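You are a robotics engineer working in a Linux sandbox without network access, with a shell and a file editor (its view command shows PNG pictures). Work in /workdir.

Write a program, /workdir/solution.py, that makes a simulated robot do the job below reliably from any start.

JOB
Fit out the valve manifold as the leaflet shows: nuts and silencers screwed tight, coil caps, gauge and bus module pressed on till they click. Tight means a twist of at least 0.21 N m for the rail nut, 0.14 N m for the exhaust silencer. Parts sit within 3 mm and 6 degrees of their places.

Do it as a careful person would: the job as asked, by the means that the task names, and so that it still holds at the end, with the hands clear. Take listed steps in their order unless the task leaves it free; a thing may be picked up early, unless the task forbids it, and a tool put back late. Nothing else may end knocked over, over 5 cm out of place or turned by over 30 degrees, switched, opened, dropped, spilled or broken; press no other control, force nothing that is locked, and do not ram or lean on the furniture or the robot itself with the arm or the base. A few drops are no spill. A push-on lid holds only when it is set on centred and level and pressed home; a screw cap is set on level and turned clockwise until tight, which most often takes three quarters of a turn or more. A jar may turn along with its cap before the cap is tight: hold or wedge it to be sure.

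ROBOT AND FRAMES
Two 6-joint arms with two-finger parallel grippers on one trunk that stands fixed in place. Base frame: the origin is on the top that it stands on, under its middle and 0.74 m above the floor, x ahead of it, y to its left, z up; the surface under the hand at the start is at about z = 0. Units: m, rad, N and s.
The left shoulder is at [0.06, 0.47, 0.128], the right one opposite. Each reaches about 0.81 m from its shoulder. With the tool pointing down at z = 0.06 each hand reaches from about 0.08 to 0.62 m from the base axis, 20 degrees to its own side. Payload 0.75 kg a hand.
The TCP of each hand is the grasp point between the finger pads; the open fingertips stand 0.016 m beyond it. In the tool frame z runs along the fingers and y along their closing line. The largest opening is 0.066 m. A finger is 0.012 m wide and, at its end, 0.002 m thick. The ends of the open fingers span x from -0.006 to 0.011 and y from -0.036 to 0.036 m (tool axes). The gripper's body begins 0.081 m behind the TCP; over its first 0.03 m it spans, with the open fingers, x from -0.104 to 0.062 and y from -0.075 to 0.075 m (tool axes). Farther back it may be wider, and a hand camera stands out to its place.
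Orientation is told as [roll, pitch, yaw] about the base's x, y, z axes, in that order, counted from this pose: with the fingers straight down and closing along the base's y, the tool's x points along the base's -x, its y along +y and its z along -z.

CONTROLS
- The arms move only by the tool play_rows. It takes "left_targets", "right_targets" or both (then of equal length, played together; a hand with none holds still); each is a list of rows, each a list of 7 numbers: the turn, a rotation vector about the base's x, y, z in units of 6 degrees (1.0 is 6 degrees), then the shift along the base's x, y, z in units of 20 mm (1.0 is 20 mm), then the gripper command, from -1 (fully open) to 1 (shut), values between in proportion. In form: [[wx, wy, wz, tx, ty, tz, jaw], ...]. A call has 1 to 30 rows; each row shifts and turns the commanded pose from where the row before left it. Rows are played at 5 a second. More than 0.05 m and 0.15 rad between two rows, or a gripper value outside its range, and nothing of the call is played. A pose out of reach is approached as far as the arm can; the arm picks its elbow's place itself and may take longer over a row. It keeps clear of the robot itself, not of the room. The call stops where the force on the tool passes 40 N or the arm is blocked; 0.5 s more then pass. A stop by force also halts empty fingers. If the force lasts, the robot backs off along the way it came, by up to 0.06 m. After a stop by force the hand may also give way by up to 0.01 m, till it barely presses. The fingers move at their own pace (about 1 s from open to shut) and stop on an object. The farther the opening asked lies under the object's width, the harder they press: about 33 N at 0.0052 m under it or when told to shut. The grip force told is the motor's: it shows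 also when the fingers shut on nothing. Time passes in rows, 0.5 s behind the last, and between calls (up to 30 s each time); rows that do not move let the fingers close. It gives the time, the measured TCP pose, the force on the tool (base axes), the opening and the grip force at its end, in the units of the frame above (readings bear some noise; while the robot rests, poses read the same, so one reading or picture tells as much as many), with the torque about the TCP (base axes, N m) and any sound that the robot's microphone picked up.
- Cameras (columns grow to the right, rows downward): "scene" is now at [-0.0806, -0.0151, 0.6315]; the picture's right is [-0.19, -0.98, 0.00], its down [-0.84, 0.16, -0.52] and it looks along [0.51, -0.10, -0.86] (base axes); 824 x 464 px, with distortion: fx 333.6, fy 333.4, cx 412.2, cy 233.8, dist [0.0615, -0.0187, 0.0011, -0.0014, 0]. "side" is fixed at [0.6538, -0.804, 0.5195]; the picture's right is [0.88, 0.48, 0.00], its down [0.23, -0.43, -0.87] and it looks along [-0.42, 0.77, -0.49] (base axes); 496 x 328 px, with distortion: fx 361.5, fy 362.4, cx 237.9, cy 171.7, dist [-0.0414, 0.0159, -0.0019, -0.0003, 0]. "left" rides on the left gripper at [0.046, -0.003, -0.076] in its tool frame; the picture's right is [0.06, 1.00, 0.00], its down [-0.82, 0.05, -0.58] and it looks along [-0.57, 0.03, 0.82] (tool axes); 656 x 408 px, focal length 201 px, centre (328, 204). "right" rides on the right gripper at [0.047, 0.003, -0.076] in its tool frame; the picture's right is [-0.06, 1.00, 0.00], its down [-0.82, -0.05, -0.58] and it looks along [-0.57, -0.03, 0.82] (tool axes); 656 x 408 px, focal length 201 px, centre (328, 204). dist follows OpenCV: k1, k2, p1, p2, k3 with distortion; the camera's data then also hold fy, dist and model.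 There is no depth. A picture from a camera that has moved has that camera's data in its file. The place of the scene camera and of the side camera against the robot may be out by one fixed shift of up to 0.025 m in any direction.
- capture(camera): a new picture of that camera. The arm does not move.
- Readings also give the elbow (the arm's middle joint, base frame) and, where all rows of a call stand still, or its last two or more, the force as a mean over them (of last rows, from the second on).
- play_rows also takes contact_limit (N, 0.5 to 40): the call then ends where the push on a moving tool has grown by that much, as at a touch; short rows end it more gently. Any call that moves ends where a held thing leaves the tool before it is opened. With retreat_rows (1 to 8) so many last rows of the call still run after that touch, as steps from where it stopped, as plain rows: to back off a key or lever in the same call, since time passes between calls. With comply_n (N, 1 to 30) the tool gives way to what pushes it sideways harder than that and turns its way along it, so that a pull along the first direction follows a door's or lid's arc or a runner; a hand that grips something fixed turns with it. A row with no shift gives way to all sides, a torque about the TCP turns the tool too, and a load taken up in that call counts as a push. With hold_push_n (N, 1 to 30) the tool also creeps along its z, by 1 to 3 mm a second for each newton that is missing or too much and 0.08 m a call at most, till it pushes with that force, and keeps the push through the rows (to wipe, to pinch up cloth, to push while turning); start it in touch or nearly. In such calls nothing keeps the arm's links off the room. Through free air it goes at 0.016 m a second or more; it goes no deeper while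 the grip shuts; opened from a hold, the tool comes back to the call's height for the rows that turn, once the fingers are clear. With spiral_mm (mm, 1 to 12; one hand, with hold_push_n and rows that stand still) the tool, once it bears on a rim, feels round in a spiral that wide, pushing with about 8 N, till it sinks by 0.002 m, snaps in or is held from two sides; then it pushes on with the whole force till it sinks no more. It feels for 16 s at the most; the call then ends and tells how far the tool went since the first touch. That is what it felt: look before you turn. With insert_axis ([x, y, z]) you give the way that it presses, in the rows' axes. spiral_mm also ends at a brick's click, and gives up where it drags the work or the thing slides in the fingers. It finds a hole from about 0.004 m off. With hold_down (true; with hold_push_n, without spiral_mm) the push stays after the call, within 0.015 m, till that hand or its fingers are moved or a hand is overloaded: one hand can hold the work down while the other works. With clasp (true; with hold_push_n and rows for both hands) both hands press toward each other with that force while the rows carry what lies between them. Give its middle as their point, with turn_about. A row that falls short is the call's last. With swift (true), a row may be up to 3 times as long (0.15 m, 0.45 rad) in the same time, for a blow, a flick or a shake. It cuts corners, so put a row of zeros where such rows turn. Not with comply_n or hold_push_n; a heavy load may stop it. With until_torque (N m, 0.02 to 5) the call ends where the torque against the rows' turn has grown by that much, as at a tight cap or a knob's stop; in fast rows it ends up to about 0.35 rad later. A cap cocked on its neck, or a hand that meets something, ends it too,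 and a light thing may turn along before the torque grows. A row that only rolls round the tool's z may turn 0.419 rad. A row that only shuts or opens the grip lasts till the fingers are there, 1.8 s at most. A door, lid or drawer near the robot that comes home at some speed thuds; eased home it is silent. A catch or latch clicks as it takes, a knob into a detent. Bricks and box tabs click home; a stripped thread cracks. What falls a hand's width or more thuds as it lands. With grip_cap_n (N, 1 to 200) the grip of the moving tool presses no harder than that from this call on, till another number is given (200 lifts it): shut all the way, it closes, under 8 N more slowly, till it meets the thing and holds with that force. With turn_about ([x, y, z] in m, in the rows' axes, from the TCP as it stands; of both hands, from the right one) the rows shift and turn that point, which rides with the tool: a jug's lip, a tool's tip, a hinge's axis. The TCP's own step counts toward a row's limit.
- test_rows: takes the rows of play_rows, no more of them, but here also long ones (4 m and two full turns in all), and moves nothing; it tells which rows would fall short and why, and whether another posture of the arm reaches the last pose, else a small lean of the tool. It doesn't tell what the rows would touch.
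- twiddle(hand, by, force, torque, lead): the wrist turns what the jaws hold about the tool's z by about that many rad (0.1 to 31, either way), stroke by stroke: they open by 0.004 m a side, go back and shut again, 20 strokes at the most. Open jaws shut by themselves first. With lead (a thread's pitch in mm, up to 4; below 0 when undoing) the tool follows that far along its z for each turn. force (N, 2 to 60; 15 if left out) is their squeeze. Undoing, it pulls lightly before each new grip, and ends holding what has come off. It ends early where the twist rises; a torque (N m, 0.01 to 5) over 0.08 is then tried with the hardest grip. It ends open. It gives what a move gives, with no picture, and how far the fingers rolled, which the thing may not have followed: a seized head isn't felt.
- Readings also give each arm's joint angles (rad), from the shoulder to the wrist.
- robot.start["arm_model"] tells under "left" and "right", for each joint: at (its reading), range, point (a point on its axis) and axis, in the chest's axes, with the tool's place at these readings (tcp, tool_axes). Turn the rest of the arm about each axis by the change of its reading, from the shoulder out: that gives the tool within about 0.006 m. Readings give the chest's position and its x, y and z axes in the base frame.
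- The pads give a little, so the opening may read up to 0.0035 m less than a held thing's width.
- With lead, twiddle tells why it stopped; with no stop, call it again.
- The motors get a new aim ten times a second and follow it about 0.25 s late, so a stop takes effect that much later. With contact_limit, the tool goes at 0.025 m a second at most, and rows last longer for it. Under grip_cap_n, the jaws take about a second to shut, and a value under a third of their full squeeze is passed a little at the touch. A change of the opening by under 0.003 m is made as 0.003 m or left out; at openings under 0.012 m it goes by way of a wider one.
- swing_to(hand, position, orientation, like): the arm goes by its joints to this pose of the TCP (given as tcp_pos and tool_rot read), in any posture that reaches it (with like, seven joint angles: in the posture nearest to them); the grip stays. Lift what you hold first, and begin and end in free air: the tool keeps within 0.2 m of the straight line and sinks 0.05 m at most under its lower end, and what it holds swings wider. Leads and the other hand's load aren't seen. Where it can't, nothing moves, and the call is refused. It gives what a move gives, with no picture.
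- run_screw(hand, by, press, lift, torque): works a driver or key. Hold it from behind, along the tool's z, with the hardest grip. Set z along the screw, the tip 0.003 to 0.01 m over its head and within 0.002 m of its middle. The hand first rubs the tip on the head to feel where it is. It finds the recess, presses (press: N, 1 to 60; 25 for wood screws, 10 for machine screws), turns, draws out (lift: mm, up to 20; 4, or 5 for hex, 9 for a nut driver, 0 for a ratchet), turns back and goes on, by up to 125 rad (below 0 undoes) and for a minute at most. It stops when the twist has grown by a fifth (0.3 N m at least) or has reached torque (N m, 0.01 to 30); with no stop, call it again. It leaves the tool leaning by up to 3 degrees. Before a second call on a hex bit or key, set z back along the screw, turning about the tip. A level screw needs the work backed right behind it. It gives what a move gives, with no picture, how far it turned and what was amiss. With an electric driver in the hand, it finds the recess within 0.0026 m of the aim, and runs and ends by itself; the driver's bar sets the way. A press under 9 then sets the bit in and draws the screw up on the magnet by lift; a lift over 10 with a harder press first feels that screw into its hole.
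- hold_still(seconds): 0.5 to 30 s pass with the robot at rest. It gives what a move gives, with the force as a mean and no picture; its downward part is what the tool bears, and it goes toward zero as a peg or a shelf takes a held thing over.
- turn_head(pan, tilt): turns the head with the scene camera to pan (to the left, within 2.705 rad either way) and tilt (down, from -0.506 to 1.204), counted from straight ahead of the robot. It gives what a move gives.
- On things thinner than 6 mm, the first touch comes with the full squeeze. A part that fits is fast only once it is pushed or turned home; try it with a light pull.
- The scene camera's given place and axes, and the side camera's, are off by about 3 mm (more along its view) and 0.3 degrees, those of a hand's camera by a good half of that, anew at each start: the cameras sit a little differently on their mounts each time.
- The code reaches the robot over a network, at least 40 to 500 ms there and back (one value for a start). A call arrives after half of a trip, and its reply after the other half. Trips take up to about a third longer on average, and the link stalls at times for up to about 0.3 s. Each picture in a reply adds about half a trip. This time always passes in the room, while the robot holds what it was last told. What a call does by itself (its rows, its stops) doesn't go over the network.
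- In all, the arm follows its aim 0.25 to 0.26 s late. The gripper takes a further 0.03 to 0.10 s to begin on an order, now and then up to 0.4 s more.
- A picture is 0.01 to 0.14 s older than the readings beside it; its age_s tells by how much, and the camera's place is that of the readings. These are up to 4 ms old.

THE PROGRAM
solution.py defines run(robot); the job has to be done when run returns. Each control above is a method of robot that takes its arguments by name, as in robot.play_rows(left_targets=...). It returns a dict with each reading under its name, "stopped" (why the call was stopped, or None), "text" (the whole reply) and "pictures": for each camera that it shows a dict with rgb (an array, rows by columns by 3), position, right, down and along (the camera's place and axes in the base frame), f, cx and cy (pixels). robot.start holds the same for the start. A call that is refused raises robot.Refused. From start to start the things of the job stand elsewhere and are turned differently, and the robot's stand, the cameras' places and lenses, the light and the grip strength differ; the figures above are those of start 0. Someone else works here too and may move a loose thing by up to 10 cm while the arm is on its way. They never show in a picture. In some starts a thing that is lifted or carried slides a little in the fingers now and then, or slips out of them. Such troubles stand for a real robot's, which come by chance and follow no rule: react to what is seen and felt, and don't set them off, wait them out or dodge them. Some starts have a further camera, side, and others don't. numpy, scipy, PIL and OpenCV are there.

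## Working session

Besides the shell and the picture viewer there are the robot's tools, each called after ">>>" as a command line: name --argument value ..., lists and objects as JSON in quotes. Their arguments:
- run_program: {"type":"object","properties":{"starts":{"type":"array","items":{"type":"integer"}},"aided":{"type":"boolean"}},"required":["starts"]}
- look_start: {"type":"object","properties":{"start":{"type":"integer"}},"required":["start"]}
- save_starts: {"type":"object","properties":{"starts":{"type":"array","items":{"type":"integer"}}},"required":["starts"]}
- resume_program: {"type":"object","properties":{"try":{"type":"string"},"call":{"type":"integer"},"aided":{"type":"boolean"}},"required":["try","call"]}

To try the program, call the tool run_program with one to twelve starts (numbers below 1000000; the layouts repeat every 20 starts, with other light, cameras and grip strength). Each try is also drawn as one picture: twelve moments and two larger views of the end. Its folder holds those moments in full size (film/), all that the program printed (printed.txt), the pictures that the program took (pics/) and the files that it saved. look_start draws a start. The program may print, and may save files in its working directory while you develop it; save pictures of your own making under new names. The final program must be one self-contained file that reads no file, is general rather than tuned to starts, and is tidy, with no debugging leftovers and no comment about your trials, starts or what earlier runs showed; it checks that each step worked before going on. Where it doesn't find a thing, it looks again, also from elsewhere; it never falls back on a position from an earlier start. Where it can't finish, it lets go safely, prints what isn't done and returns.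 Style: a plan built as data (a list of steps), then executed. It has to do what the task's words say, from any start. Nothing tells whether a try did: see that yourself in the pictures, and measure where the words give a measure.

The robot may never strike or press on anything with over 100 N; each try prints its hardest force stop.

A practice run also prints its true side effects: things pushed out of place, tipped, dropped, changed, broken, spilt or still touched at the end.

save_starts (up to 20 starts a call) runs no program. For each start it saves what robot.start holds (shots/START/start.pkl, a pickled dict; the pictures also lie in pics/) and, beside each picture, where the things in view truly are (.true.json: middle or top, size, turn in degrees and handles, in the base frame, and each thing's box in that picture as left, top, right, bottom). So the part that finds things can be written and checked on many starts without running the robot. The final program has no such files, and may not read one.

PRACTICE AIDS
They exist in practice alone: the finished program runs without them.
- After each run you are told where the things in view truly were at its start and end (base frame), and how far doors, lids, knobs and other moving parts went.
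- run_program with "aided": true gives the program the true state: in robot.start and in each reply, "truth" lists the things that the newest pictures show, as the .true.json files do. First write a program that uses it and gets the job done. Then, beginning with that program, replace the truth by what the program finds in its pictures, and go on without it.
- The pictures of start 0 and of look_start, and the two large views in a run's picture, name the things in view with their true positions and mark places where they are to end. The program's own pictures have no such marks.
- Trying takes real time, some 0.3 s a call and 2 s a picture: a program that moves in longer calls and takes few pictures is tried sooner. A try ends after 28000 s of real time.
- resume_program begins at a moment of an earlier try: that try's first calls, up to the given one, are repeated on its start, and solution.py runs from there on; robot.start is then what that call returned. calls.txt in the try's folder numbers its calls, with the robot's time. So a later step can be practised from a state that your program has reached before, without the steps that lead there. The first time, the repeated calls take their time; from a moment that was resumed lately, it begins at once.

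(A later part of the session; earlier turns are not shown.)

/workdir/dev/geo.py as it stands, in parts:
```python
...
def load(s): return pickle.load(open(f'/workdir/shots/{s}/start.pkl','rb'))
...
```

>>> run_program --starts '[45,52,49,46,58,56]' --aided true

```text
start 45: the program ran to its end; ended at 786 s after 259 calls; force stops 1, the hardest at 40 N; side effects: none; picture: runs/010_start45/film.png
truly, at the start (base frame, m): blue valve middle [0.34, 0.506, 0.019], turned 72.0 degrees; green valve middle [0.447, 0.319, 0.019], turned -45.0 degrees; blue valve middle [0.328, 0.57, 0.019], turned -154.0 degrees; blanking plate middle [0.446, 0.212, 0.017], turned 44.0 degrees; green valve middle [0.152, 0.157, 0.019], turned -60.0 degrees; blue valve middle [0.161, 0.296, 0.019], turned 98.0 degrees; clamp rail middle [0.448, 0.021, 0.006], turned -94.0 degrees; coil cap middle [0.247, -0.182, 0.013], turned -108.0 degrees; coil cap middle [0.396, -0.204, 0.013], turned -10.0 degrees; coil cap middle [0.16, -0.215, 0.013], turned 96.0 degrees; coil cap middle [0.219, -0.258, 0.013], turned 39.0 degrees; coil cap middle [0.28, -0.223, 0.013], turned -9.0 degrees; rail nut middle [0.427, 0.384, 0.008], turned -77.0 degrees; rail nut middle [0.362, 0.435, 0.008], turned 79.0 degrees; exhaust silencer middle [0.124, 0.004, 0.024], turned 136.0 degrees; exhaust silencer middle [0.385, -0.069, 0.024], turned 145.0 degrees
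truly, at the end (base frame, m): blue valve middle [0.265, 0.117, 0.047], turned -90.0 degrees; green valve middle [0.265, 0.151, 0.047], turned -91.0 degrees; blue valve middle [0.265, 0.185, 0.047], turned -90.0 degrees; blanking plate middle [0.265, 0.083, 0.045], turned -90.0 degrees; green valve middle [0.265, 0.049, 0.047], turned -90.0 degrees; blue valve middle [0.265, 0.015, 0.047], turned -90.0 degrees; clamp rail middle [0.252, 0.1, 0.068], turned -90.0 degrees; coil cap middle [0.28, 0.151, 0.071], turned 0.0 degrees; coil cap middle [0.396, -0.204, 0.013], turned -10.0 degrees; coil cap middle [0.28, 0.185, 0.071], turned 0.0 degrees; coil cap middle [0.219, -0.258, 0.013], turned 39.0 degrees; coil cap middle [0.28, -0.223, 0.013], turned -9.0 degrees; rail nut middle [0.252, -0.022, 0.089], turned -5.0 degrees; rail nut middle [0.252, 0.222, 0.085], turned -54.0 degrees; exhaust silencer middle [0.124, 0.004, 0.024], turned 136.0 degrees; exhaust silencer middle [0.385, -0.069, 0.024], turned 145.0 degrees

start 52: the program ran to its end; ended at 469 s after 232 calls; force stops 1, the hardest at 40 N; side effects: none; picture: runs/010_start52/film.png
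truly, at the start (base frame, m): blue valve middle [0.354, 0.221, 0.019], turned 18.0 degrees; green valve middle [0.419, 0.256, 0.019], turned 101.0 degrees; blue valve middle [0.267, 0.314, 0.019], turned 175.0 degrees; blanking plate middle [0.177, 0.102, 0.017], turned 163.0 degrees; green valve middle [0.496, 0.387, 0.019], turned -82.0 degrees; blue valve middle [0.392, 0.327, 0.019], turned -95.0 degrees; clamp rail middle [0.466, 0.029, 0.006], turned -72.0 degrees; coil cap middle [0.408, -0.224, 0.013], turned 155.0 degrees; coil cap middle [0.089, -0.178, 0.013], turned 2.0 degrees; coil cap middle [0.234, -0.283, 0.013], turned -62.0 degrees; coil cap middle [0.484, -0.156, 0.013], turned -39.0 degrees; coil cap middle [0.108, -0.133, 0.013], turned 53.0 degrees; rail nut middle [0.04, 0.212, 0.008], turned 86.0 degrees; rail nut middle [0.554, 0.252, 0.008], turned -135.0 degrees; exhaust silencer middle [0.205, -0.144, 0.024], turned 118.0 degrees; exhaust silencer middle [0.02, -0.271, 0.024], turned -129.0 degrees
truly, at the end (base frame, m): blue valve middle [0.265, -0.085, 0.047], turned -90.0 degrees; green valve middle [0.265, -0.051, 0.047], turned -90.0 degrees; blue valve middle [0.265, 0.017, 0.047], turned -90.0 degrees; blanking plate middle [0.265, -0.017, 0.045], turned -90.0 degrees; green valve middle [0.265, 0.051, 0.047], turned -90.0 degrees; blue valve middle [0.265, 0.085, 0.047], turned -90.0 degrees; clamp rail middle [0.253, -0.001, 0.079], turned -90.0 degrees; coil cap middle [0.408, -0.224, 0.013], turned 155.0 degrees; coil cap middle [0.305, 0.111, 0.037], turned -177.0 degrees; coil cap middle [0.234, -0.283, 0.013], turned -62.0 degrees; coil cap middle [0.484, -0.156, 0.013], turned -39.0 degrees; coil cap middle [0.28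, 0.085, 0.072], turned -90.0 degrees; rail nut middle [0.04, 0.212, 0.008], turned 86.0 degrees; rail nut middle [0.554, 0.252, 0.008], turned -135.0 degrees; exhaust silencer middle [0.205, -0.144, 0.024], turned 118.0 degrees; exhaust silencer middle [0.02, -0.271, 0.024], turned -129.0 degrees

start 49: the program ran to its end; ended at 514 s after 192 calls; force stops 2, the hardest at 40 N; side effects: valve coil is still touched; valve is still touched; picture: runs/010_start49/film.png
truly, at the start (base frame, m): blue valve middle [0.588, 0.506, 0.019], turned 161.0 degrees; green valve middle [0.339, 0.313, 0.019], turned -34.0 degrees; blue valve middle [0.225, 0.539, 0.019], turned -67.0 degrees; blanking plate middle [0.489, 0.499, 0.017], turned -157.0 degrees; green valve middle [0.274, 0.314, 0.019], turned -104.0 degrees; blue valve middle [0.386, 0.421, 0.019], turned 11.0 degrees; clamp rail middle [0.49, -0.121, 0.006], turned 69.0 degrees; coil cap middle [0.437, 0.058, 0.013], turned 63.0 degrees; coil cap middle [0.235, -0.108, 0.013], turned 161.0 degrees; coil cap middle [0.18, -0.092, 0.013], turned -139.0 degrees; coil cap middle [0.324, -0.238, 0.013], turned 91.0 degrees; coil cap middle [0.079, -0.159, 0.013], turned 155.0 degrees; rail nut middle [0.45, 0.308, 0.008], turned -23.0 degrees; rail nut middle [0.146, 0.236, 0.008], turned -161.0 degrees; exhaust silencer middle [0.461, 0.187, 0.024], turned -116.0 degrees; exhaust silencer middle [0.32, -0.085, 0.024], turned 0.0 degrees
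truly, at the end (base frame, m): blue valve middle [0.588, 0.506, 0.019], turned 161.0 degrees; green valve middle [0.339, 0.313, 0.019], turned -34.0 degrees; blue valve middle [0.225, 0.539, 0.019], turned -67.0 degrees; blanking plate middle [0.489, 0.499, 0.017], turned -157.0 degrees; green valve middle [0.315, 0.151, 0.047], turned -90.0 degrees; blue valve middle [0.363, 0.466, 0.23], turned 178.0 degrees; clamp rail middle [0.49, -0.121, 0.006], turned 69.0 degrees; coil cap middle [0.437, 0.058, 0.013], turned 62.0 degrees; coil cap middle [0.233, -0.11, 0.013], turned 160.0 degrees; coil cap middle [0.364, 0.455, 0.258], turned -90.0 degrees; coil cap middle [0.324, -0.238, 0.013], turned 91.0 degrees; coil cap middle [0.079, -0.159, 0.013], turned 155.0 degrees; rail nut middle [0.45, 0.308, 0.008], turned -23.0 degrees; rail nut middle [0.146, 0.236, 0.008], turned -161.0 degrees; exhaust silencer middle [0.377, 0.055, 0.046], turned -28.0 degrees; exhaust silencer middle [0.377, -0.01, 0.046], turned 179.0 degrees

start 46: the program ran to its end; ended at 588 s after 198 calls; force stops 2, the hardest at 40 N; side effects: none; picture: runs/010_start46/film.png
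truly, at the start (base frame, m): blue valve middle [0.554, 0.316, 0.019], turned -56.0 degrees; green valve middle [0.279, 0.454, 0.019], turned 82.0 degrees; blue valve middle [0.363, 0.26, 0.019], turned -87.0 degrees; blanking plate middle [0.191, 0.336, 0.017], turned -12.0 degrees; green valve middle [0.641, 0.375, 0.019], turned -91.0 degrees; blue valve middle [0.3, 0.33, 0.019], turned -67.0 degrees; clamp rail middle [0.442, -0.006, 0.006], turned -84.0 degrees; coil cap middle [0.339, -0.277, 0.013], turned 170.0 degrees; coil cap middle [0.25, -0.014, 0.013], turned 136.0 degrees; coil cap middle [0.364, -0.17, 0.013], turned -125.0 degrees; coil cap middle [0.152, -0.279, 0.013], turned 4.0 degrees; coil cap middle [0.084, -0.118, 0.013], turned -30.0 degrees; rail nut middle [0.498, 0.189, 0.008], turned -116.0 degrees; rail nut middle [0.228, 0.131, 0.008], turned -176.0 degrees; exhaust silencer middle [0.227, -0.237, 0.024], turned -75.0 degrees; exhaust silencer middle [0.183, 0.044, 0.024], turned 3.0 degrees
truly, at the end (base frame, m): blue valve middle [0.554, 0.316, 0.019], turned -56.0 degrees; green valve middle [0.233, 0.492, 0.019], turned 79.0 degrees; blue valve middle [0.315, 0.135, 0.047], turned -90.0 degrees; blanking plate middle [0.191, 0.336, 0.017], turned -12.0 degrees; green valve middle [0.315, 0.101, 0.047], turned -90.0 degrees; blue valve middle [0.3, 0.33, 0.019], turned -67.0 degrees; clamp rail middle [0.442, -0.006, 0.006], turned -84.0 degrees; coil cap middle [0.339, -0.277, 0.013], turned 170.0 degrees; coil cap middle [0.25, -0.014, 0.013], turned 136.0 degrees; coil cap middle [0.18, 0.06, 0.013], turned -30.0 degrees; coil cap middle [0.152, -0.279, 0.013], turned 4.0 degrees; coil cap middle [0.33, 0.135, 0.072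], turned -90.0 degrees; rail nut middle [0.498, 0.189, 0.008], turned -116.0 degrees; rail nut middle [0.228, 0.131, 0.008], turned -176.0 degrees; exhaust silencer middle [0.377, 0.005, 0.046], turned 161.0 degrees; exhaust silencer middle [0.377, -0.06, 0.045], turned 54.0 degrees

start 58: the program ran to its end; ended at 355 s after 207 calls; force stops 0; side effects: valve coil is still touched; valve is still touched; picture: runs/010_start58/film.png
truly, at the start (base frame, m): blue valve middle [0.497, 0.321, 0.019], turned 38.0 degrees; green valve middle [0.514, 0.233, 0.019], turned 11.0 degrees; blue valve middle [0.395, 0.239, 0.019], turned -61.0 degrees; blanking plate middle [0.667, 0.322, 0.017], turned -88.0 degrees; green valve middle [0.184, -0.006, 0.019], turned -166.0 degrees; blue valve middle [0.346, 0.4, 0.019], turned -107.0 degrees; clamp rail middle [0.487, -0.04, 0.006], turned -92.0 degrees; coil cap middle [0.155, -0.194, 0.013], turned 40.0 degrees; coil cap middle [0.443, -0.283, 0.013], turned 167.0 degrees; coil cap middle [0.426, -0.179, 0.013], turned 109.0 degrees; coil cap middle [0.231, -0.021, 0.013], turned -113.0 degrees; coil cap middle [0.363, -0.197, 0.013], turned 69.0 degrees; rail nut middle [0.337, 0.299, 0.008], turned -54.0 degrees; rail nut middle [0.185, 0.371, 0.008], turned 168.0 degrees; exhaust silencer middle [0.23, -0.091, 0.024], turned -13.0 degrees; exhaust silencer middle [0.197, -0.449, 0.024], turned 99.0 degrees
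truly, at the end (base frame, m): blue valve middle [0.497, 0.321, 0.019], turned 38.0 degrees; green valve middle [0.514, 0.233, 0.019], turned 11.0 degrees; blue valve middle [0.395, 0.239, 0.019], turned -61.0 degrees; blanking plate middle [0.667, 0.322, 0.017], turned -88.0 degrees; green valve middle [0.353, -0.422, 0.225], turned 179.0 degrees; blue valve middle [0.315, 0.085, 0.047], turned -90.0 degrees; clamp rail middle [0.487, -0.04, 0.006], turned -92.0 degrees; coil cap middle [0.155, -0.194, 0.013], turned 40.0 degrees; coil cap middle [0.357, -0.438, 0.247], turned 180.0 degrees; coil cap middle [0.426, -0.179, 0.013], turned 109.0 degrees; coil cap middle [0.33, 0.085, 0.072], turned 89.0 degrees; coil cap middle [0.363, -0.197, 0.013], turned 69.0 degrees; rail nut middle [0.337, 0.299, 0.008], turned -54.0 degrees; rail nut middle [0.185, 0.371, 0.008], turned 168.0 degrees; exhaust silencer middle [0.23, -0.091, 0.024], turned -13.0 degrees; exhaust silencer middle [0.377, -0.11, 0.046], turned 85.0 degrees

start 56: the program ran to its end; ended at 497 s after 187 calls; force stops 0; side effects: none; picture: runs/010_start56/film.png
truly, at the start (base frame, m): blue valve middle [0.424, 0.279, 0.019], turned -53.0 degrees; green valve middle [0.242, 0.472, 0.019], turned 156.0 degrees; blue valve middle [0.283, 0.331, 0.019], turned -12.0 degrees; blanking plate middle [0.146, 0.219, 0.017], turned -10.0 degrees; green valve middle [0.345, 0.331, 0.019], turned 115.0 degrees; blue valve middle [0.428, 0.37, 0.019], turned 167.0 degrees; clamp rail middle [0.418, -0.005, 0.006], turned -93.0 degrees; coil cap middle [0.344, -0.231, 0.013], turned -130.0 degrees; coil cap middle [0.35, -0.058, 0.013], turned -116.0 degrees; coil cap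 middle [0.215, -0.315, 0.013], turned -174.0 degrees; coil cap middle [0.089, 0.138, 0.013], turned 92.0 degrees; coil cap middle [0.127, 0.001, 0.013], turned -139.0 degrees; rail nut middle [0.082, 0.259, 0.008], turned 59.0 degrees; rail nut middle [0.181, 0.354, 0.008], turned 37.0 degrees; exhaust silencer middle [0.235, -0.237, 0.024], turned 87.0 degrees; exhaust silencer middle [0.061, -0.32, 0.024], turned -47.0 degrees
truly, at the end (base frame, m): blue valve middle [0.215, 0.135, 0.047], turned -90.0 degrees; green valve middle [0.242, 0.472, 0.019], turned 156.0 degrees; blue valve middle [0.283, 0.331, 0.019], turned -12.0 degrees; blanking plate middle [0.146, 0.219, 0.017], turned -10.0 degrees; green valve middle [0.345, 0.331, 0.019], turned 115.0 degrees; blue valve middle [0.215, 0.067, 0.047], turned -90.0 degrees; clamp rail middle [0.201, 0.05, 0.068], turned -90.0 degrees; coil cap middle [0.242, 0.108, 0.041], turned 180.0 degrees; coil cap middle [0.35, -0.058, 0.013], turned -116.0 degrees; coil cap middle [0.23, 0.136, 0.072], turned 0.0 degrees; coil cap middle [0.089, 0.138, 0.013], turned 92.0 degrees; coil cap middle [0.127, 0.001, 0.013], turned -139.0 degrees; rail nut middle [0.082, 0.259, 0.008], turned 59.0 degrees; rail nut middle [0.181, 0.354, 0.008], turned 37.0 degrees; exhaust silencer middle [0.235, -0.237, 0.024], turned 87.0 degrees; exhaust silencer middle [0.061, -0.32, 0.024], turned -47.0 degrees
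```

```bash
cd /workdir; for s in 45 52 49 46 58 56; do echo "## $s"; grep -E "=====|TROUBLE|left the tool" runs/010_start$s/log.txt | sed 's/=====//; s/.*n\([0-9]*\) .*tool \(\[[^]]*\]\).*stopped in row \([0-9]*\).*/DROP \2 row\3/' | tr '\n' ';' ; echo; done; sed -n '/===== clamp/,/===== coil/p' runs/010_start45/log.txt | grep -vE "pic |check|found|hand sup" | cut -c1-420 | grep -E "twiddle|spiral|down|hover|placed|^\(|load|=====|stop|\['"
```

```text
## 45
 blue valve 0; green valve 0; blue valve 0; blanking plate 0; green valve 0; blue valve 0; clamp rail 0; rail nut 0;TROUBLE the rail nut is not where it was; rail nut 1; rail nut 0;TROUBLE the rail nut is not where it was; rail nut 1; coil cap 0; coil cap 0;
## 52
 blue valve 0; green valve 0; blue valve 0; blanking plate 0; green valve 0; blue valve 0; clamp rail 0;TROUBLE the clamp rail is not where it was; clamp rail 1; rail nut 0;TROUBLE the rail nut is not where it was; rail nut 1;TROUBLE the rail nut is not where it was; rail nut 2;TROUBLE the rail nut is not where it was; rail nut 0;TROUBLE the rail nut is not where it was; rail nut 1;TROUBLE the rail nut is not where it was; rail nut 2;TROUBLE the rail nut is not where it was; coil cap 0; coil cap 0;
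## 49
 exhaust silencer 0; exhaust silencer 0; bus module 0;TROUBLE the bus module can't be gripped where it is; bus module 1;TROUBLE the bus module can't be gripped where it is; bus module 2;TROUBLE the bus module can't be gripped where it is; gauge 0; blue valve 0; green valve 0; coil cap 0; coil cap 0;TROUBLE the fingers missed the coil cap; coil cap 1;TROUBLE the coil cap is not where it was; coil cap 2;TROUBLE the coil cap is not where it was;
## 46
 exhaust silencer 0; exhaust silencer 0; bus module 0; gauge 0; blue valve 0; green valve 0;TROUBLE the green valve is not where it was; green valve 1; coil cap 0; coil cap 0;TROUBLE the coil cap can't be gripped where it is; coil cap 1;TROUBLE the coil cap can't be gripped where it is; coil cap 2;TROUBLE the coil cap can't be gripped where it is;
## 58
 exhaust silencer 0;TROUBLE the exhaust silencer is not where it was; exhaust silencer 1;DROP [381.4 -91.8 143.8] row6;TROUBLE the right arm was stopped on its way; exhaust silencer 2;TROUBLE the exhaust silencer is not where it was; exhaust silencer 0;TROUBLE the exhaust silencer is not where it was; exhaust silencer 1;TROUBLE the exhaust silencer is not where it was; exhaust silencer 2;TROUBLE the exhaust silencer is not where it was; bus module 0; gauge 0; blue valve 0; green valve 0; coil cap 0; coil cap 0;
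## 56
 blue valve 0;TROUBLE the blue valve is not where it was; blue valve 1; green valve 0;TROUBLE the green valve is not where it was; green valve 1;TROUBLE the green valve is not where it was; green valve 2;TROUBLE the green valve is not where it was; blue valve 0; blanking plate 0;TROUBLE the blanking plate is not where it was; blanking plate 1;TROUBLE the blanking plate is not where it was; blanking plate 2;TROUBLE the blanking plate is not where it was; green valve 0;TROUBLE the green valve is not where it was; green valve 1;TROUBLE the green valve is not where it was; green valve 2;TROUBLE the green valve is not where it was; blue valve 0;TROUBLE the blue valve can't be gripped where it is; blue valve 1;TROUBLE the blue valve can't be gripped where it is; blue valve 2;TROUBLE the blue valve can't be gripped where it is; clamp rail 0; rail nut 0;TROUBLE the rail nut is not where it was; rail nut 1;TROUBLE the rail nut is not where it was; rail nut 2;TROUBLE the rail nut is not where it was; rail nut 0;TROUBLE the rail nut is not where it was; rail nut 1;TROUBLE the rail nut is not where it was; rail nut 2;TROUBLE the rail nut is not where it was; coil cap 0;TROUBLE the coil cap is not where it was; coil cap 1;TROUBLE the coil cap is not where it was; coil cap 2; coil cap 0;
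===== clamp rail 0
  load sup 0.94 ext 99 change [-0.  -0.1 -0.1] [ 0.4 -0.   0.1]
  load sup 0.94 ext 97 change [ 0. -0. -0.] [ 0.2  0.  -0. ]
  hover r[ 0.2 -0.1  0.1] t[-0.2  0.2 37.7] ([0.252, 0.102, 0.106], -90.0, 0, [0.099, 0.112])
240.0 l  n11 contact_limit=12 tool [253.1 104.5 105.4] F [ 2. -4. -4.] Mz -0.03 op 17.2/32 stopped in row 8 (left hand): the force on the tool changed by as much as was asked; the commanded pose now lies on the row's line, as far along as the tool got
  down r[ 0.   0.4 -0. ] t[-1.9  0.4 21.4] ([0.252, 0.102, 0.106], -90.0, 0, [0.099, 0.112])
  load sup 0.96 ext 121 change [ 0.2  0.9 -0. ] [0.3 0.1 0.5]
  down r[ 0.2 -0.5 -0. ] t[-1.7  0.3 20.8] ([0.252, 0.101, 0.09], -90.0, 1, [0.082, 0.097])
259.7 l  n2 hold_push_n=10 spiral_mm=3 insert_axis=[0, 0, -1] tool [254.2 104.9  82.5] F [-3. -7. 17.] Mz -0.22 op 17.2/33 the left tool went since the first touch: [0.0013, -0.0001, -0.001]
  load sup 0.95 ext 120 change [-0.1  0.9 -0. ] [ 0.1 -0.1 -1. ]
  spiral r[ 1.  0. -0.] t[-1.6 -0.4 -1.1] ([0.253, 0.1, 0.068], -90.0, 0, [0.062, 0.074])
  placed 0.93 r[1.2 0.1 0.1] t[-0.7  0.5 -0.7] ([0.252, 0.1, 0.068], -90.0, 0, [0.062, 0.074]) [253.4 104.9  60.8]
===== rail nut 0
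===== rail nut 1
  load sup 0.69 ext 76 change [-0.2 -3.6  0.1] [0.2 0.1 0.5]
  load sup 0.66 ext 76 change [-0.2 -0.5  0.1] [-0.2  0.   0.3]
  hover r[0.4 0.2 0. ] t[ 0.5  0.3 24.1] ([0.251, 0.222, 0.106], 81.0, 4, [0.097, 0.115])
289.3 l  n7 contact_limit=12 tool [255.7 227.1  99.9] F [-5.  2. -6.] Mz 0.09 op 26.4/33 stopped in row 6 (left hand): the force on the tool changed by as much as was asked; the commanded pose now lies on the row's line, as far along as the tool got
  down r[ 0.3  0.4 -0. ] t[-0.4  0.9  7.2] ([0.251, 0.222, 0.106], 81.0, 4, [0.097, 0.115])
  load sup 0.67 ext 77 change [-0.3 -2.9  0.2] [ 0.2  0.1 -0.7]
  down r[ 3.3  0.6 -0.2] t[-0.4  0.8  8. ] ([0.252, 0.222, 0.09], 80.0, 0, [0.082, 0.098])
307.0 l  n2 hold_push_n=10 spiral_mm=3 insert_axis=[0, 0, -1] tool [256.3 226.9  98.1] F [-7. 10. 12.] Mz 0.08 op 26.4/33 the left tool went since the first touch: [0.0005, 0.0003, -0.0017]
  load sup 0.66 ext 74 change [-0.1  0.   0.3] [ 0.4  0.  -1.3]
  spiral r[ 3.6  0.6 -0.9] t[-0.2  1.2  7.5] ([0.252, 0.222, 0.089], 76.0, 0, [0.081, 0.097])
339.0 l twiddle hand=left by=12 force=25 torque=0.3 lead=1.25 tool [252.1 227.2  97.2] F [ 5. -8.  1.] Mz -0.02 op 27.2/22 fingers rolled: 3.77 strokes: 5 stopped: the arm has no room for the strokes
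([0.252, 0.222, 0.089], -139.0, 0, [0.081, 0.097])
['stopped', 'text', 'clock', 'left_tcp_pos', 'left_tool_rot', 'left_contact_force', 'left_ft_torque', 'left_opening', 'left_finger_force', 'left_joint angles', 'left_elbow', 'right_tcp_pos', 'right_tool_rot', 'right_contact_force', 'right_ft_torque', 'right_opening', 'right_finger_force', 'right_joint angles', 'right_elbow', 'chest position', 'chest axes', 'head pan, tilt', 'fingers rolled', 'strokes', 'truth', 'pict
410.6 l twiddle hand=left by=12 force=25 torque=0.3 lead=1.25 tool [249.8 224.2  96.4] F [ 3. -4.  2.] Mz 0.01 op 66.0/0 fingers rolled: 12.008 strokes: 5
([0.252, 0.222, 0.086], -104.0, 0, [0.078, 0.094])
440.4 l twiddle hand=left by=12 force=25 torque=0.3 lead=1.25 tool [251.6 228.   95.4] F [ 4. -2.  2.] Mz 0.07 op 26.4/22 fingers rolled: 0.75 strokes: 4 stopped: the arm has no room for the strokes
([0.252, 0.222, 0.086], -146.0, 0, [0.078, 0.094])
503.2 l twiddle hand=left by=12 force=25 torque=0.3 lead=1.25 tool [252.3 226.1  97.3] F [ 1. -2.  0.] Mz -0.01 op 41.2/0 fingers rolled: 4.66 strokes: 7
([0.252, 0.222, 0.085], -54.0, 0, [0.077, 0.093])
  placed 0.72 r[-3.7  1.5 -1.9] t[-0.4 -0.3  4. ] ([0.252, 0.222, 0.085], -54.0, 0, [0.077, 0.093]) [252.2 226.8  72.7]
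===== rail nut 0
===== rail nut 1
  load sup 0.62 ext 76 change [-0.1 -3.5 -0.1] [-1.7  0.1 -0.3]
  load sup 0.62 ext 76 change [ 0.2 -1.4 -0.2] [-0.4 -0.   0. ]
  hover r[-0.3 -0.1 -0.1] t[ 0.1 -0.1 23.8] ([0.251, -0.022, 0.105], -77.0, 4, [0.096, 0.115])
531.9 l  n7 contact_limit=12 tool [255.4 -16.8  98.2] F [-6. 15. -4.] Mz 0.06 op 26.0/32 stopped in row 5 (left hand): the force on the tool changed by as much as was asked; the commanded pose now lies on the row's line, as far along as the tool got
  down r[-0.2  0.8  0.1] t[-0.8  1.2  7.3] ([0.251, -0.022, 0.105], -77.0, 4, [0.096, 0.115])
  load sup 0.62 ext 76 change [ 0.1 -3.2 -0.3] [ 0.3 -0.  -0.8]
  down r[3.  0.8 0.4] t[-0.7  1.   8.2] ([0.252, -0.022, 0.09], -77.0, 0, [0.082, 0.098])
541.0 l  n2 hold_push_n=10 spiral_mm=3 insert_axis=[0, 0, -1] tool [255.3 -16.4  98. ] F [-6. 15. -6.] Mz 0.01 op 26.0/33 the left tool went since the first touch: [-0.0002, 0.001, 0.0] stopped in row 2 (left hand): the force on the tool passed its limit at 40 N (the readings are from after the stop); the commanded pose is now the measured one
  load sup 0.63 ext 77 change [-0.3 -0.3 -0.3] [ 0.2  0.  -0.7]
  spiral r[ 4.4 -2.2  0.6] t[-0.2  1.1  8.9] ([0.252, -0.022, 0.09], -77.0, 1, [0.082, 0.099])
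588.9 l twiddle hand=left by=12 force=25 torque=0.3 lead=1.25 tool [255.6 -17.1 100.7] F [ 2. -7.  0.] Mz -0.01 op 27.2/23 fingers rolled: 5.166 strokes: 6 stopped: the arm has no room for the strokes
([0.252, -0.022, 0.089], -5.0, 0, [0.081, 0.097])
['stopped', 'text', 'clock', 'left_tcp_pos', 'left_tool_rot', 'left_contact_force', 'left_ft_torque', 'left_opening', 'left_finger_force', 'left_joint angles', 'left_elbow', 'right_tcp_pos', 'right_tool_rot', 'right_contact_force', 'right_ft_torque', 'right_opening', 'right_finger_force', 'right_joint angles', 'right_elbow', 'chest position', 'chest axes', 'head pan, tilt', 'stops so far', 'fingers rolled', 'strokes'
621.0 l twiddle hand=left by=12 force=25 torque=0.3 lead=1.25 tool [254.7 -16.3  99.6] F [  9. -15.   5.] Mz -0.05 op 27.2/22 fingers rolled: 0.052 strokes: 3 stopped: the arm has no room for the strokes
([0.252, -0.022, 0.089], -4.0, 0, [0.081, 0.097])
656.9 l twiddle hand=left by=12 force=25 torque=0.3 lead=1.25 tool [253.8 -14.8  99.5] F [-0.  7.  0.] Mz 0.03 op 27.2/22 fingers rolled: 0.052 strokes: 3 stopped: the arm has no room for the strokes
([0.252, -0.022, 0.089], -4.0, 0, [0.081, 0.097])
692.6 l twiddle hand=left by=12 force=25 torque=0.3 lead=1.25 tool [253.9 -14.9  97.7] F [2. 2. 0.] Mz 0.07 op 27.2/22 fingers rolled: 0.052 strokes: 3 stopped: the arm has no room for the strokes
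([0.252, -0.022, 0.089], -5.0, 0, [0.081, 0.097])
  placed 0.42 r[0.3 2.  2.6] t[ 5.8  3.1 17.8] ([0.252, -0.022, 0.089], -5.0, 0, [0.081, 0.097]) [254.7 -17.2  72.8]
===== coil cap 0
```

```bash
cd /workdir; f(){ sed -n "/===== $2/,/===== $3/p" runs/010_start$1/log.txt | grep -E "twiddle|spiral|  down|hover|placed|^\(|=====|stop|press|sound|click|micro" | grep -v "^\['" | sed 's/; the commanded.*//; s/hand=.*lead=1.25//; s/stopped in row . (.* hand): the force on the tool//' | cut -c1-260; }; f 46 exhaust blue; f 58 bus blue
```

```text
===== exhaust silencer 0
  hover r[0.  0.1 0.2] t[-0.3 -0.1 16.8] ([0.376, 0.005, 0.06], -85.0, 2, [0.036, 0.084])
100.9 r  n5 contact_limit=12 tool [375.8   4.3  67.8] F [13. 23.  3.] Mz -0.02 op 19.2/33  changed by as much as was asked
  down r[0.2 0.2 0.2] t[-0.8  0.6 10.8] ([0.376, 0.005, 0.06], -85.0, 2, [0.036, 0.084])
  down r[0.6 0.3 0.2] t[-0.9  0.7 10.8] ([0.377, 0.006, 0.053], -85.0, 1, [0.029, 0.077])
107.6 r  n2 hold_push_n=10 spiral_mm=3 insert_axis=[0, 0, -1] tool [376.1   3.2  59.9] F [15. 22. 10.] Mz 0.01 op 19.2/33 the right tool went since the first touch: [0.0, -0.0002, -0.0002]  passed its limit at 40 N (the readings are from after the stop)
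  spiral r[ 0.8  0.5 -0.3] t[-0.3  0.9  3.5] ([0.377, 0.005, 0.046], -85.0, 0, [0.023, 0.07])
111.3 r twiddle  tool [375.7   2.8  60.1] F [-14. -23.  -9.] Mz -0.03 op 19.5/33 stopped: the force on the tool passed its limit at 40 N (the readings are from after the stop)
([0.377, 0.005, 0.046], -103.0, 0, [0.023, 0.07])
139.7 r twiddle  tool [376.2   2.5  59.7] F [-11. -16.   0.] Mz -0.02 op 19.5/23 fingers rolled: 1.641 strokes: 4 stopped: the arm has no room for the strokes
([0.377, 0.005, 0.046], 163.0, 0, [0.022, 0.069])
163.1 r twiddle  tool [376.9   2.1  59.1] F [2. 6. 1.] Mz 0.05 op 20.8/22 fingers rolled: 0.052 strokes: 3 stopped: the arm has no room for the strokes
([0.377, 0.005, 0.046], 162.0, 0, [0.022, 0.069])
188.7 r twiddle  tool [376.8   2.5  62.5] F [ 6. 12.  5.] Mz -0.01 op 19.5/22 fingers rolled: 0.052 strokes: 3 stopped: the arm has no room for the strokes
([0.377, 0.005, 0.046], 161.0, 0, [0.022, 0.069])
  placed 0.86 r[0.8 0.1 0.2] t[0.  1.1 1.6] ([0.377, 0.005, 0.046], 161.0, 0, [0.022, 0.069]) [375.2   3.6  19.3]
===== exhaust silencer 0
  hover r[ 0.1 -0.6 -0. ] t[ 0.6 -0.4 16.7] ([0.377, -0.061, 0.06], -4.0, 2, [0.036, 0.084])
217.1 r  n5 contact_limit=12 tool [376.  -61.9  66.7] F [-1. -1. -2.] Mz 0.05 op 19.5/33  changed by as much as was asked
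  down r[-0.  -0.1 -0. ] t[-0.1  0.5  8.2] ([0.377, -0.061, 0.06], -4.0, 2, [0.036, 0.084])
  down r[ 0.1 -0.2 -0.1] t[0.1 0.6 8.2] ([0.378, -0.06, 0.051], -4.0, 1, [0.028, 0.075])
235.4 r  n2 hold_push_n=10 spiral_mm=3 insert_axis=[0, 0, -1] tool [374.8 -61.6  60.9] F [16. 16. 12.] Mz -0.27 op 19.2/33 the right tool went since the first touch: [-0.0004, -0.0001, -0.0009]
  spiral r[-0.4 -0.2 -1.2] t[-0.2 -0.4  2.7] ([0.377, -0.06, 0.046], -1.0, 0, [0.023, 0.07])
277.0 r twiddle  tool [375.3 -61.5  65.6] F [4. 5. 2.] Mz 0.02 op 18.9/23 fingers rolled: 5.184 strokes: 5 stopped: the arm has no room for the strokes
([0.377, -0.06, 0.045], 62.0, 0, [0.022, 0.069])
301.6 r twiddle  tool [375.6 -61.7  65.9] F [5. 9. 4.] Mz 0.06 op 19.2/23 fingers rolled: 0.052 strokes: 3 stopped: the arm has no room for the strokes
([0.377, -0.06, 0.045], 60.0, 0, [0.022, 0.069])
361.4 r twiddle  tool [379.5 -60.   46. ] F [-2. -1.  4.] Mz -0.06 op 65.9/0 fingers rolled: 0.052 strokes: 3
([0.377, -0.06, 0.045], 58.0, 0, [0.022, 0.069])
395.8 r twiddle  tool [377.3 -59.4  49. ] F [-0.  4.  0.] Mz -0.01 op 23.7/23 fingers rolled: 0.052 strokes: 3 stopped: the arm has no room for the strokes
([0.377, -0.06, 0.045], 55.0, 0, [0.022, 0.069])
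  placed 0.86 r[-1.3  1.4 -1. ] t[-0.9 -0.4  2.7] ([0.377, -0.06, 0.045], 54.0, 0, [0.022, 0.069]) [375.4 -61.6  19. ]
===== bus module 0
  hover r[-0.   0.2  0.2] t[-0.1 -0.4 16. ] None
422.9 l  n5 contact_limit=12 tool [376.7 149.3  62.2] F [-3.  3. -3.] Mz -0.05 op 41.0/33  changed by as much as was asked
  down r[0.2 0.1 0. ] t[-0.8  0.   4.6] None
  down r[ 0.1  0.7 -0.1] t[-1.2 -0.1  4.9] None
  press2 r[ 0.1  0.7 -0.1] t[-1.2 -0.1  5. ] None
  press4 r[ 0.1  0.7 -0.1] t[-1.2 -0.1  5.1] None
  press6 r[ 0.1  0.7 -0.1] t[-1.2 -0.1  5. ] None
  press8 r[ 0.1  0.7 -0.1] t[-1.2 -0.1  5. ] None
  press10 r[ 0.1  0.7 -0.1] t[-1.2 -0.1  4.5] None
  press12 r[ 0.1  0.6 -0.1] t[-1.3 -0.   3.8] None
  pressed r[ 0.1  0.7 -0.1] t[-1.4 -0.   3.8] None
  placed 0.85 r[ 0.1  0.7 -0.1] t[-1.2 -0.   5.5] None [376.8 148.3  27.9]
===== gauge 0
  hover r[-0.1 -0.3  0.1] t[ 0.1  0.5 17.9] None
448.9 l  n6 contact_limit=12 tool [377.6  70.5  70.4] F [-4.  3. -2.] Mz 0.02 op 40.6/33  changed by as much as was asked
  down r[ 0.1 -0.6  0.1] t[ 1.1  1.3 17.7] None
  down r[ 0.1 -0.6  0.2] t[ 1.1  1.3 17.7] None
458.8 l  n2 hold_push_n=10 spiral_mm=3 insert_axis=[0, 0, -1] tool [375.2  72.8  55.1] F [ 3. -6.  4.] Mz 0.01 op 40.6/33 the left tool went since the first touch: [-0.003, 0.0029, -0.008] stopped in row 2 (left hand): it sank and bears again, or is held from 
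  spiral r[ 2.1 -2.4  0.4] t[-0.   0.1  2.3] None
  press2 r[ 2.1 -2.4  0.4] t[-0.   0.2  2.7] None
  press4 r[ 2.2 -2.5  0.5] t[0.1 0.3 2.8] None
  press6 r[ 2.2 -2.5  0.5] t[0.3 0.3 2.8] None
  press8 r[ 2.2 -2.7  0.5] t[0.4 0.3 2.6] None
  press10 r[ 2.3 -2.8  0.2] t[0.7 0.3 2.6] None
  press12 r[ 2.5 -3.   0.3] t[0.9 0.5 2.3] None
  pressed r[ 2.3 -1.1  0.3] t[0.4 0.4 2. ] None
  placed 0.69 r[0.3 0.4 0.6] t[-0.6  0.1  3.3] None [376.3  70.4  17.9]
===== blue valve 0
===== bus module 0
  hover r[-0.2  0.1  0. ] t[-0.5  0.2 16.3] None
167.6 l  n5 contact_limit=12 tool [376.8  98.   62.4] F [-8. 10. -3.] Mz -0.05 op 41.2/30  changed by as much as was asked
  down r[-0.3  0.5 -0.1] t[-0.8 -0.8  6.7] None
  down r[-0.3  1.2 -0.2] t[-1.1 -0.8  7.2] None
174.2 l  n2 hold_push_n=10 spiral_mm=3 insert_axis=[0, 0, -1] tool [377.5  98.5  55. ] F [ 3. -5.  0.] Mz -0.03 op 41.2/30 the left tool went since the first touch: [0.0001, 0.0002, -0.0053] heard: snap stopped in row 2 (left hand): it sank and bears again, or
  spiral r[-0.4  1.   0.1] t[-1.6 -0.1 -0.2] None
  press2 r[-0.3  1.1  0.1] t[-1.7 -0.1 -0.1] None
  press4 r[-0.4  0.9  0.1] t[-1.6 -0.1 -0.3] None
  press6 r[-0.4  0.8 -0. ] t[-1.5 -0.2 -0.8] None
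  press8 r[-0.2  0.7 -0. ] t[-1.4 -0.  -0.8] None
  press10 r[-0.2  0.7 -0. ] t[-1.4 -0.  -0.8] None
  press12 r[-0.1  0.6 -0. ] t[-1.4 -0.1 -0.8] None
  pressed r[-0.1  0.6 -0. ] t[-1.4 -0.1 -0.7] None
  placed 0.82 r[0.3 0.5 0. ] t[-1.2  0.   0.3] None [377.6  98.1  27.3]
===== gauge 0
  hover r[ 0.  -0.1 -0. ] t[ 0.2  0.1 18.6] None
205.9 r  n6 contact_limit=12 tool [376.9  19.5  63.8] F [ 2.  4. -1.] Mz 0.05 op 40.0/30  changed by as much as was asked
  down r[ 0.1 -0.  -0.1] t[ 0.3  0.4 10.8] None
  down r[ 0.1 -0.   0. ] t[ 0.3  0.5 10.8] None
212.2 r  n2 hold_push_n=10 spiral_mm=3 insert_axis=[0, 0, -1] tool [375.3  18.3  54.9] F [1. 3. 4.] Mz -0.05 op 40.0/29 the right tool went since the first touch: [-0.0023, -0.0018, -0.0075] stopped in row 2 (right hand): it sank and bears again, or is held fr
  spiral r[1.3 2.5 0.6] t[-0.2 -0.4  2.2] None
  press2 r[1.4 2.5 0.7] t[-0.4 -0.2  2.6] None
  press4 r[1.6 2.7 0.3] t[-0.4 -0.2  2.4] None
  press6 r[1.5 2.7 0.6] t[-0.4 -0.2  2.4] None
  press8 r[1.5 2.7 0.6] t[-0.4 -0.2  2.4] None
  press10 r[1.5 2.8 0.5] t[-0.5 -0.2  2.4] None
  press12 r[1.5 2.8 0.5] t[-0.6 -0.   2.3] None
  pressed r[0.8 2.8 0.5] t[-0.6 -0.3  2.4] None
  placed 0.92 r[-0.4  0.   1.7] t[ 0.2 -0.7  2.7] None [378.   19.9  17.4]
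===== blue valve 0
```

```bash
cd /workdir; g(){ sed -n "/===== $2/,/===== $3/p" runs/010_start$1/log.txt | grep -vE "pic |check|found|^\['|  press[0-9]" | sed 's/; the commanded.*//; s/hand=.*lead=1.25//; s/stopped in row . (.* hand): the force on the tool//' | cut -c1-330; }; g 58 gauge blue | tail -22; g 49 "coil cap" zzz | head -32; grep -h "heard" runs/010*/log.txt | sed 's/tool \[.*F/F/' | cut -c1-200; grep -h twiddle runs/010_start49/log.txt | sed 's/hand=.*lead=1.25//'; cat runs/010_start45/calls.txt | grep -i twid | head -3; python -c "
import pickle;d=pickle.load(open('shots/0/start.pkl','rb'));print([(j['range']) for j in d['arm_model']['left']['joints']] if 'joints' in d['arm_model']['left'] else d['arm_model']['left'])"
```

```text
  load sup 0.94 ext 179 change [-0.   0.  -0.1] [-0.1 -0.   0. ]
  hand sup 0.84 ext 341 innov [ 0.1  0.  -0. ] [0.3 0.1 0. ] sd [0.8 0.4 0.9]
  down r[ 0.1 -0.   0. ] t[ 0.3  0.5 10.8] None
212.2 r  n2 hold_push_n=10 spiral_mm=3 insert_axis=[0, 0, -1] tool [375.3  18.3  54.9] F [1. 3. 4.] Mz -0.05 op 40.0/29 the right tool went since the first touch: [-0.0023, -0.0018, -0.0075] stopped in row 2 (right hand): it sank and bears again, or is held from two sides
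  load sup 0.89 ext 179 change [-0.1  0.1 -0. ] [-0.   0.1  0. ]
  hand sup 0.89 ext 325 innov [ 0. -0.  0.] [ 0.  -0.   0.6] sd [0.7 0.4 0.8]
  spiral r[1.3 2.5 0.6] t[-0.2 -0.4  2.2] None
213.4 r  n1 tool [375.5  18.6  55.5] F [-2. -3.  1.] Mz 0.01 op 40.0/30
214.2 r  n1 tool [375.4  18.5  55.4] F [10. 19. 10.] Mz -0.04 op 40.0/30
215.1 r  n1 tool [375.4  18.5  55.4] F [ 7. 12.  8.] Mz -0.07 op 40.0/30
216.0 r  n1 tool [375.4  18.5  55.4] F [-2. -1.  6.] Mz 0.04 op 40.0/30
216.8 r  n1 tool [375.4  18.5  55.3] F [ 4.  9. 12.] Mz -0.03 op 40.0/30
217.7 r  n1 tool [375.6  18.6  55.2] F [ 6. 12. 14.] Mz -0.02 op 40.0/29
  load sup 0.88 ext 179 change [ 0.   0.7 -0. ] [ 0.2 -0.   0. ]
  hand sup 0.88 ext 320 innov [ 0.1 -0.1 -0. ] [-0.  -0.1  0.4] sd [0.7 0.4 0.8]
  pressed r[0.8 2.8 0.5] t[-0.6 -0.3  2.4] None
218.9 r  n1 tool [375.6  18.6  55.3] F [10. 17.  7.] Mz -0.04 op 40.0/30
219.9 r  n1 tool [376.1  19.7  55.6] F [10. 18.  2.] Mz -0.06 op 51.1/0
221.2 r  n3 tool [378.4  22.6 114.2] F [-3. -3. -9.] Mz -0.02 op 51.1/0
  hand sup 0.91 ext 363 innov [ 0.1 -0.   0. ] [ 0.  -0.2  0.5] sd [1.7 0.8 0.9]
  placed 0.92 r[-0.4  0.   1.7] t[ 0.2 -0.7  2.7] None [378.   19.9  17.4]
===== blue valve 0
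===== coil cap 0
459.5 l  n11 tool [176.2 -94.4  76.5] F [-5. 27. -4.] Mz -0.02 op 36.1/0
  hand sup 0.93 ext 212 innov [-0.2  0.   0. ] [-0.3  0.1  0.3] sd [3.7 3.  4.9]
461.3 l  n5 tool [176.4 -94.   18.8] F [ 1. -7.  5.] Mz 0.04 op 36.1/0
462.0 l  n1 tool [175.4 -93.5  17.2] F [  7. -34.  -2.] Mz -0.05 op 36.1/0
  pick miss [-0.1  0.2 -2.3] cost 0.0
463.2 l  n1 tool [175.2 -93.6  18.4] F [  5. -28.  -0.] Mz -0.03 op 17.3/30
469.0 l  n26 tool [327.1 184.5 100.6] F [ 1. -3.  6.] Mz 0.01 op 17.3/31
  load sup 0.91 ext 54 change [-0.4  1.2  0.3] [0.5 0.2 1.4]
  hand sup 0.94 ext 169 innov [0.2 0.2 0. ] [ 0.4 -0.2 -0.2] sd [2.8 2.5 1.3]
470.0 l  n1 tool [326.7 185.3  93.3] F [ 2. -2.  6.] Mz 0.01 op 17.3/31
470.8 l  n1 tool [325.2 183.8  92.1] F [-8. 10. -2.] Mz -0.01 op 17.3/31
  load sup 0.94 ext 53 change [0.1 0.4 0.1] [-0.3 -0.   0.7]
  hand sup 0.95 ext 163 innov [ 0.3  0.3 -0. ] [ 0.3 -0.2  0.1] sd [2.5 2.2 1.1]
471.7 l  n1 tool [325.7 183.3  93.5] F [-9. 12. -4.] Mz 0.00 op 17.3/31
  hover r[ 0.1  0.1 -0.2] t[-0.1  0.1 16.2] ([0.329, 0.184, 0.086], 0.0, 2, [0.074, 0.099])
473.4 l  n5 contact_limit=12 tool [325.2 183.9  82.7] F [-0.  2. -1.] Mz -0.01 op 17.3/31  changed by as much as was asked
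  down r[-0.3 -0.4  0.1] t[0.7 0.4 5.4] ([0.329, 0.184, 0.086], 0.0, 2, [0.074, 0.099])
  load sup 0.93 ext 53 change [ 0.1 -0.2 -0. ] [ 0.1 -0.  -0.4]
  hand sup 0.95 ext 157 innov [ 0.1  0.2 -0.1] [ 0.1 -0.   0.4] sd [2.1 1.8 1. ]
  down r[-0.4 -0.6  0.1] t[0.6 0.4 5.8] ([0.329, 0.185, 0.077], 0.0, 2, [0.065, 0.09])
475.9 l  n2 hold_push_n=10 spiral_mm=3 insert_axis=[0, 0, -1] tool [325.4 183.1  76.1] F [ 3. -3.  4.] Mz -0.02 op 17.3/30 the left tool went since the first touch: [0.0, 0.0, -0.0008] heard: snap stopped in row 2 (left hand): it sank and bears again, or is held from two sides
  load sup 0.95 ext 53 change [0.2 0.3 0.1] [-0.2 -0.1  0.6]
  hand sup 0.94 ext 162 innov [-0.   0.1 -0.1] [ 0.3 -0.1  0.2] sd [1.9 1.3 0.8]
  spiral r[-0.7  0.1 -0. ] t[-0.1  0.1 -1.4] ([0.33, 0.184, 0.071], 0.0, 2, [0.058, 0.084])
476.8 l  n1 tool [325.4 183.1  76.1] F [ 0. -0.  4.] Mz -0.02 op 17.3/31
477.6 l  n1 tool [325.4 183.   76.1] F [ 6. -5. 11.] Mz 0.02 op 17.3/31
478.3 l  n1 tool [325.5 183.   76. ] F [ 3. -4. 13.] Mz 0.01 op 17.3/31
479.1 l  n1 tool [325.6 183.1  76. ] F [ 2. -2. 17.] Mz 0.00 op 17.3/31
479.9 l  n1 tool [325.6 183.1  75.9] F [ 2. -2. 19.] Mz 0.03 op 17.3/31
480.6 l  n1 tool [325.7 183.2  75.9] F [ 1.  1. 22.] Mz 0.02 op 17.3/31
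  load sup 0.95 ext 52 change [-0.2 -0.3  0. ] [-0.1 -0.1  0.1]
720.8 l  n2 hold_push_n=10 spiral_mm=3 insert_axis=[0, 0, -1] F [-2.  2.  1.] Mz 0.08 op 17.2/33 the left tool went since the first touch: [0.0002, 0.0003, -0.001] heard: snap stopped in row 2 (left h
772.8 l  n2 hold_push_n=10 spiral_mm=3 insert_axis=[0, 0, -1] F [-0. -2.  3.] Mz -0.05 op 17.2/33 the left tool went since the first touch: [-0.0002, 0.0004, -0.001] heard: snap stopped in row 2 (left
407.8 r  n2 hold_push_n=10 spiral_mm=3 insert_axis=[0, 0, -1] F [ -9. -16.  -4.] Mz -0.10 op 40.5/30 the right tool went since the first touch: [0.0005, 0.0014, -0.0011] heard: snap stopped in row 2 (
475.9 l  n2 hold_push_n=10 spiral_mm=3 insert_axis=[0, 0, -1] F [ 3. -3.  4.] Mz -0.02 op 17.3/30 the left tool went since the first touch: [0.0, 0.0, -0.0008] heard: snap stopped in row 2 (left hand)
494.3 l  n5 F [-9. 30. -6.] Mz -0.05 op 30.1/0 heard: pop stopped in row 5 (left hand): the force on the tool passed its limit at 40 N (the readings are from after the stop); the commanded pose is now
174.2 l  n2 hold_push_n=10 spiral_mm=3 insert_axis=[0, 0, -1] F [ 3. -5.  0.] Mz -0.03 op 41.2/30 the left tool went since the first touch: [0.0001, 0.0002, -0.0053] heard: snap stopped in row 2 (left
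340.3 r  n2 hold_push_n=10 spiral_mm=3 insert_axis=[0, 0, -1] F [14. 22. 11.] Mz 0.06 op 17.2/30 the right tool went since the first touch: [-0.0005, 0.0016, -0.0073] heard: snap stopped in row 2 (rig
131.1 l twiddle  tool [370.7  54.8  59.7] F [ 3. -1.  1.] Mz 0.06 op 19.6/24 fingers rolled: 3.787 strokes: 5 stopped: the arm has no room for the strokes
158.2 l twiddle  tool [371.1  54.7  60.1] F [0. 1. 1.] Mz 0.03 op 19.6/23 fingers rolled: 0.244 strokes: 3 stopped: the arm has no room for the strokes
185.6 l twiddle  tool [369.9  55.5  60.2] F [ 4. -6.  3.] Mz 0.06 op 19.6/23 fingers rolled: 0.052 strokes: 3 stopped: the arm has no room for the strokes
214.1 l twiddle  tool [368.7  54.5  59. ] F [ 10. -16.   6.] Mz 0.08 op 21.4/25 fingers rolled: 1.065 strokes: 3 stopped: the arm has no room for the strokes
269.6 r twiddle  tool [372.6 -10.1  60.6] F [-3. -3. -1.] Mz 0.03 op 19.3/23 fingers rolled: 1.623 strokes: 5 stopped: the arm has no room for the strokes
291.9 r twiddle  tool [373.   -9.1  60.4] F [-8. -9.  1.] Mz 0.03 op 19.3/24 fingers rolled: 0.052 strokes: 3 stopped: the arm has no room for the strokes
316.0 r twiddle  tool [373.   -9.9  60.4] F [-2. -0.  1.] Mz 0.04 op 19.3/23 fingers rolled: 0.244 strokes: 3 stopped: the arm has no room for the strokes
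358.7 r twiddle  tool [372.3 -12.5  64.5] F [-11. -17.   1.] Mz 0.04 op 19.1/22 fingers rolled: 1.815 strokes: 5 stopped: the arm has no room for the strokes
161 339.0 s twiddle
163 410.6 s twiddle
165 440.4 s twiddle
{'at': [0.92485, 0.42394, 0.0, 0.91228, 0.0007, 1.81933, 0.92223], 'range': [[-3.05433, 3.05433], [-1.81514, 1.22173], [0.0, 0.0], [0.03491, 3.10669], [-3.05433, 3.05433], [-1.8326, 2.19911], [-3.05433, 3.05433]], 'point': [[0.06, 0.47, -0.048], [0.06, 0.47, 0.0], [0.06, 0.47, 0.0], [0.167, 0.3281, 0.249], [0.2841, 0.1728, 0.2955], [0.3426, 0.0951, 0.3187], [0.3417, 0.0963, 0.214]], 'axis': [[0.0, 0.0, -1.0], [0.7985, 0.602, 0.0], [0.0, 0.0, 0.0], [0.7985, 0.602, 0.0], [-0.5855, 0.7766, -0.2324], [0.7986, 0.6019, -0.0007], [0.009, -0.0107, 0.9999]], 'slides': [False, False, False, False, False, False, False], 'tcp': [0.3409, 0.0973, 0.119], 'tool_axes': [[-1.0, 0.0018, 0.0082], [0.0019, 0.9999, 0.0107], [-0.0082, 0.0107, -0.9999]]}
```

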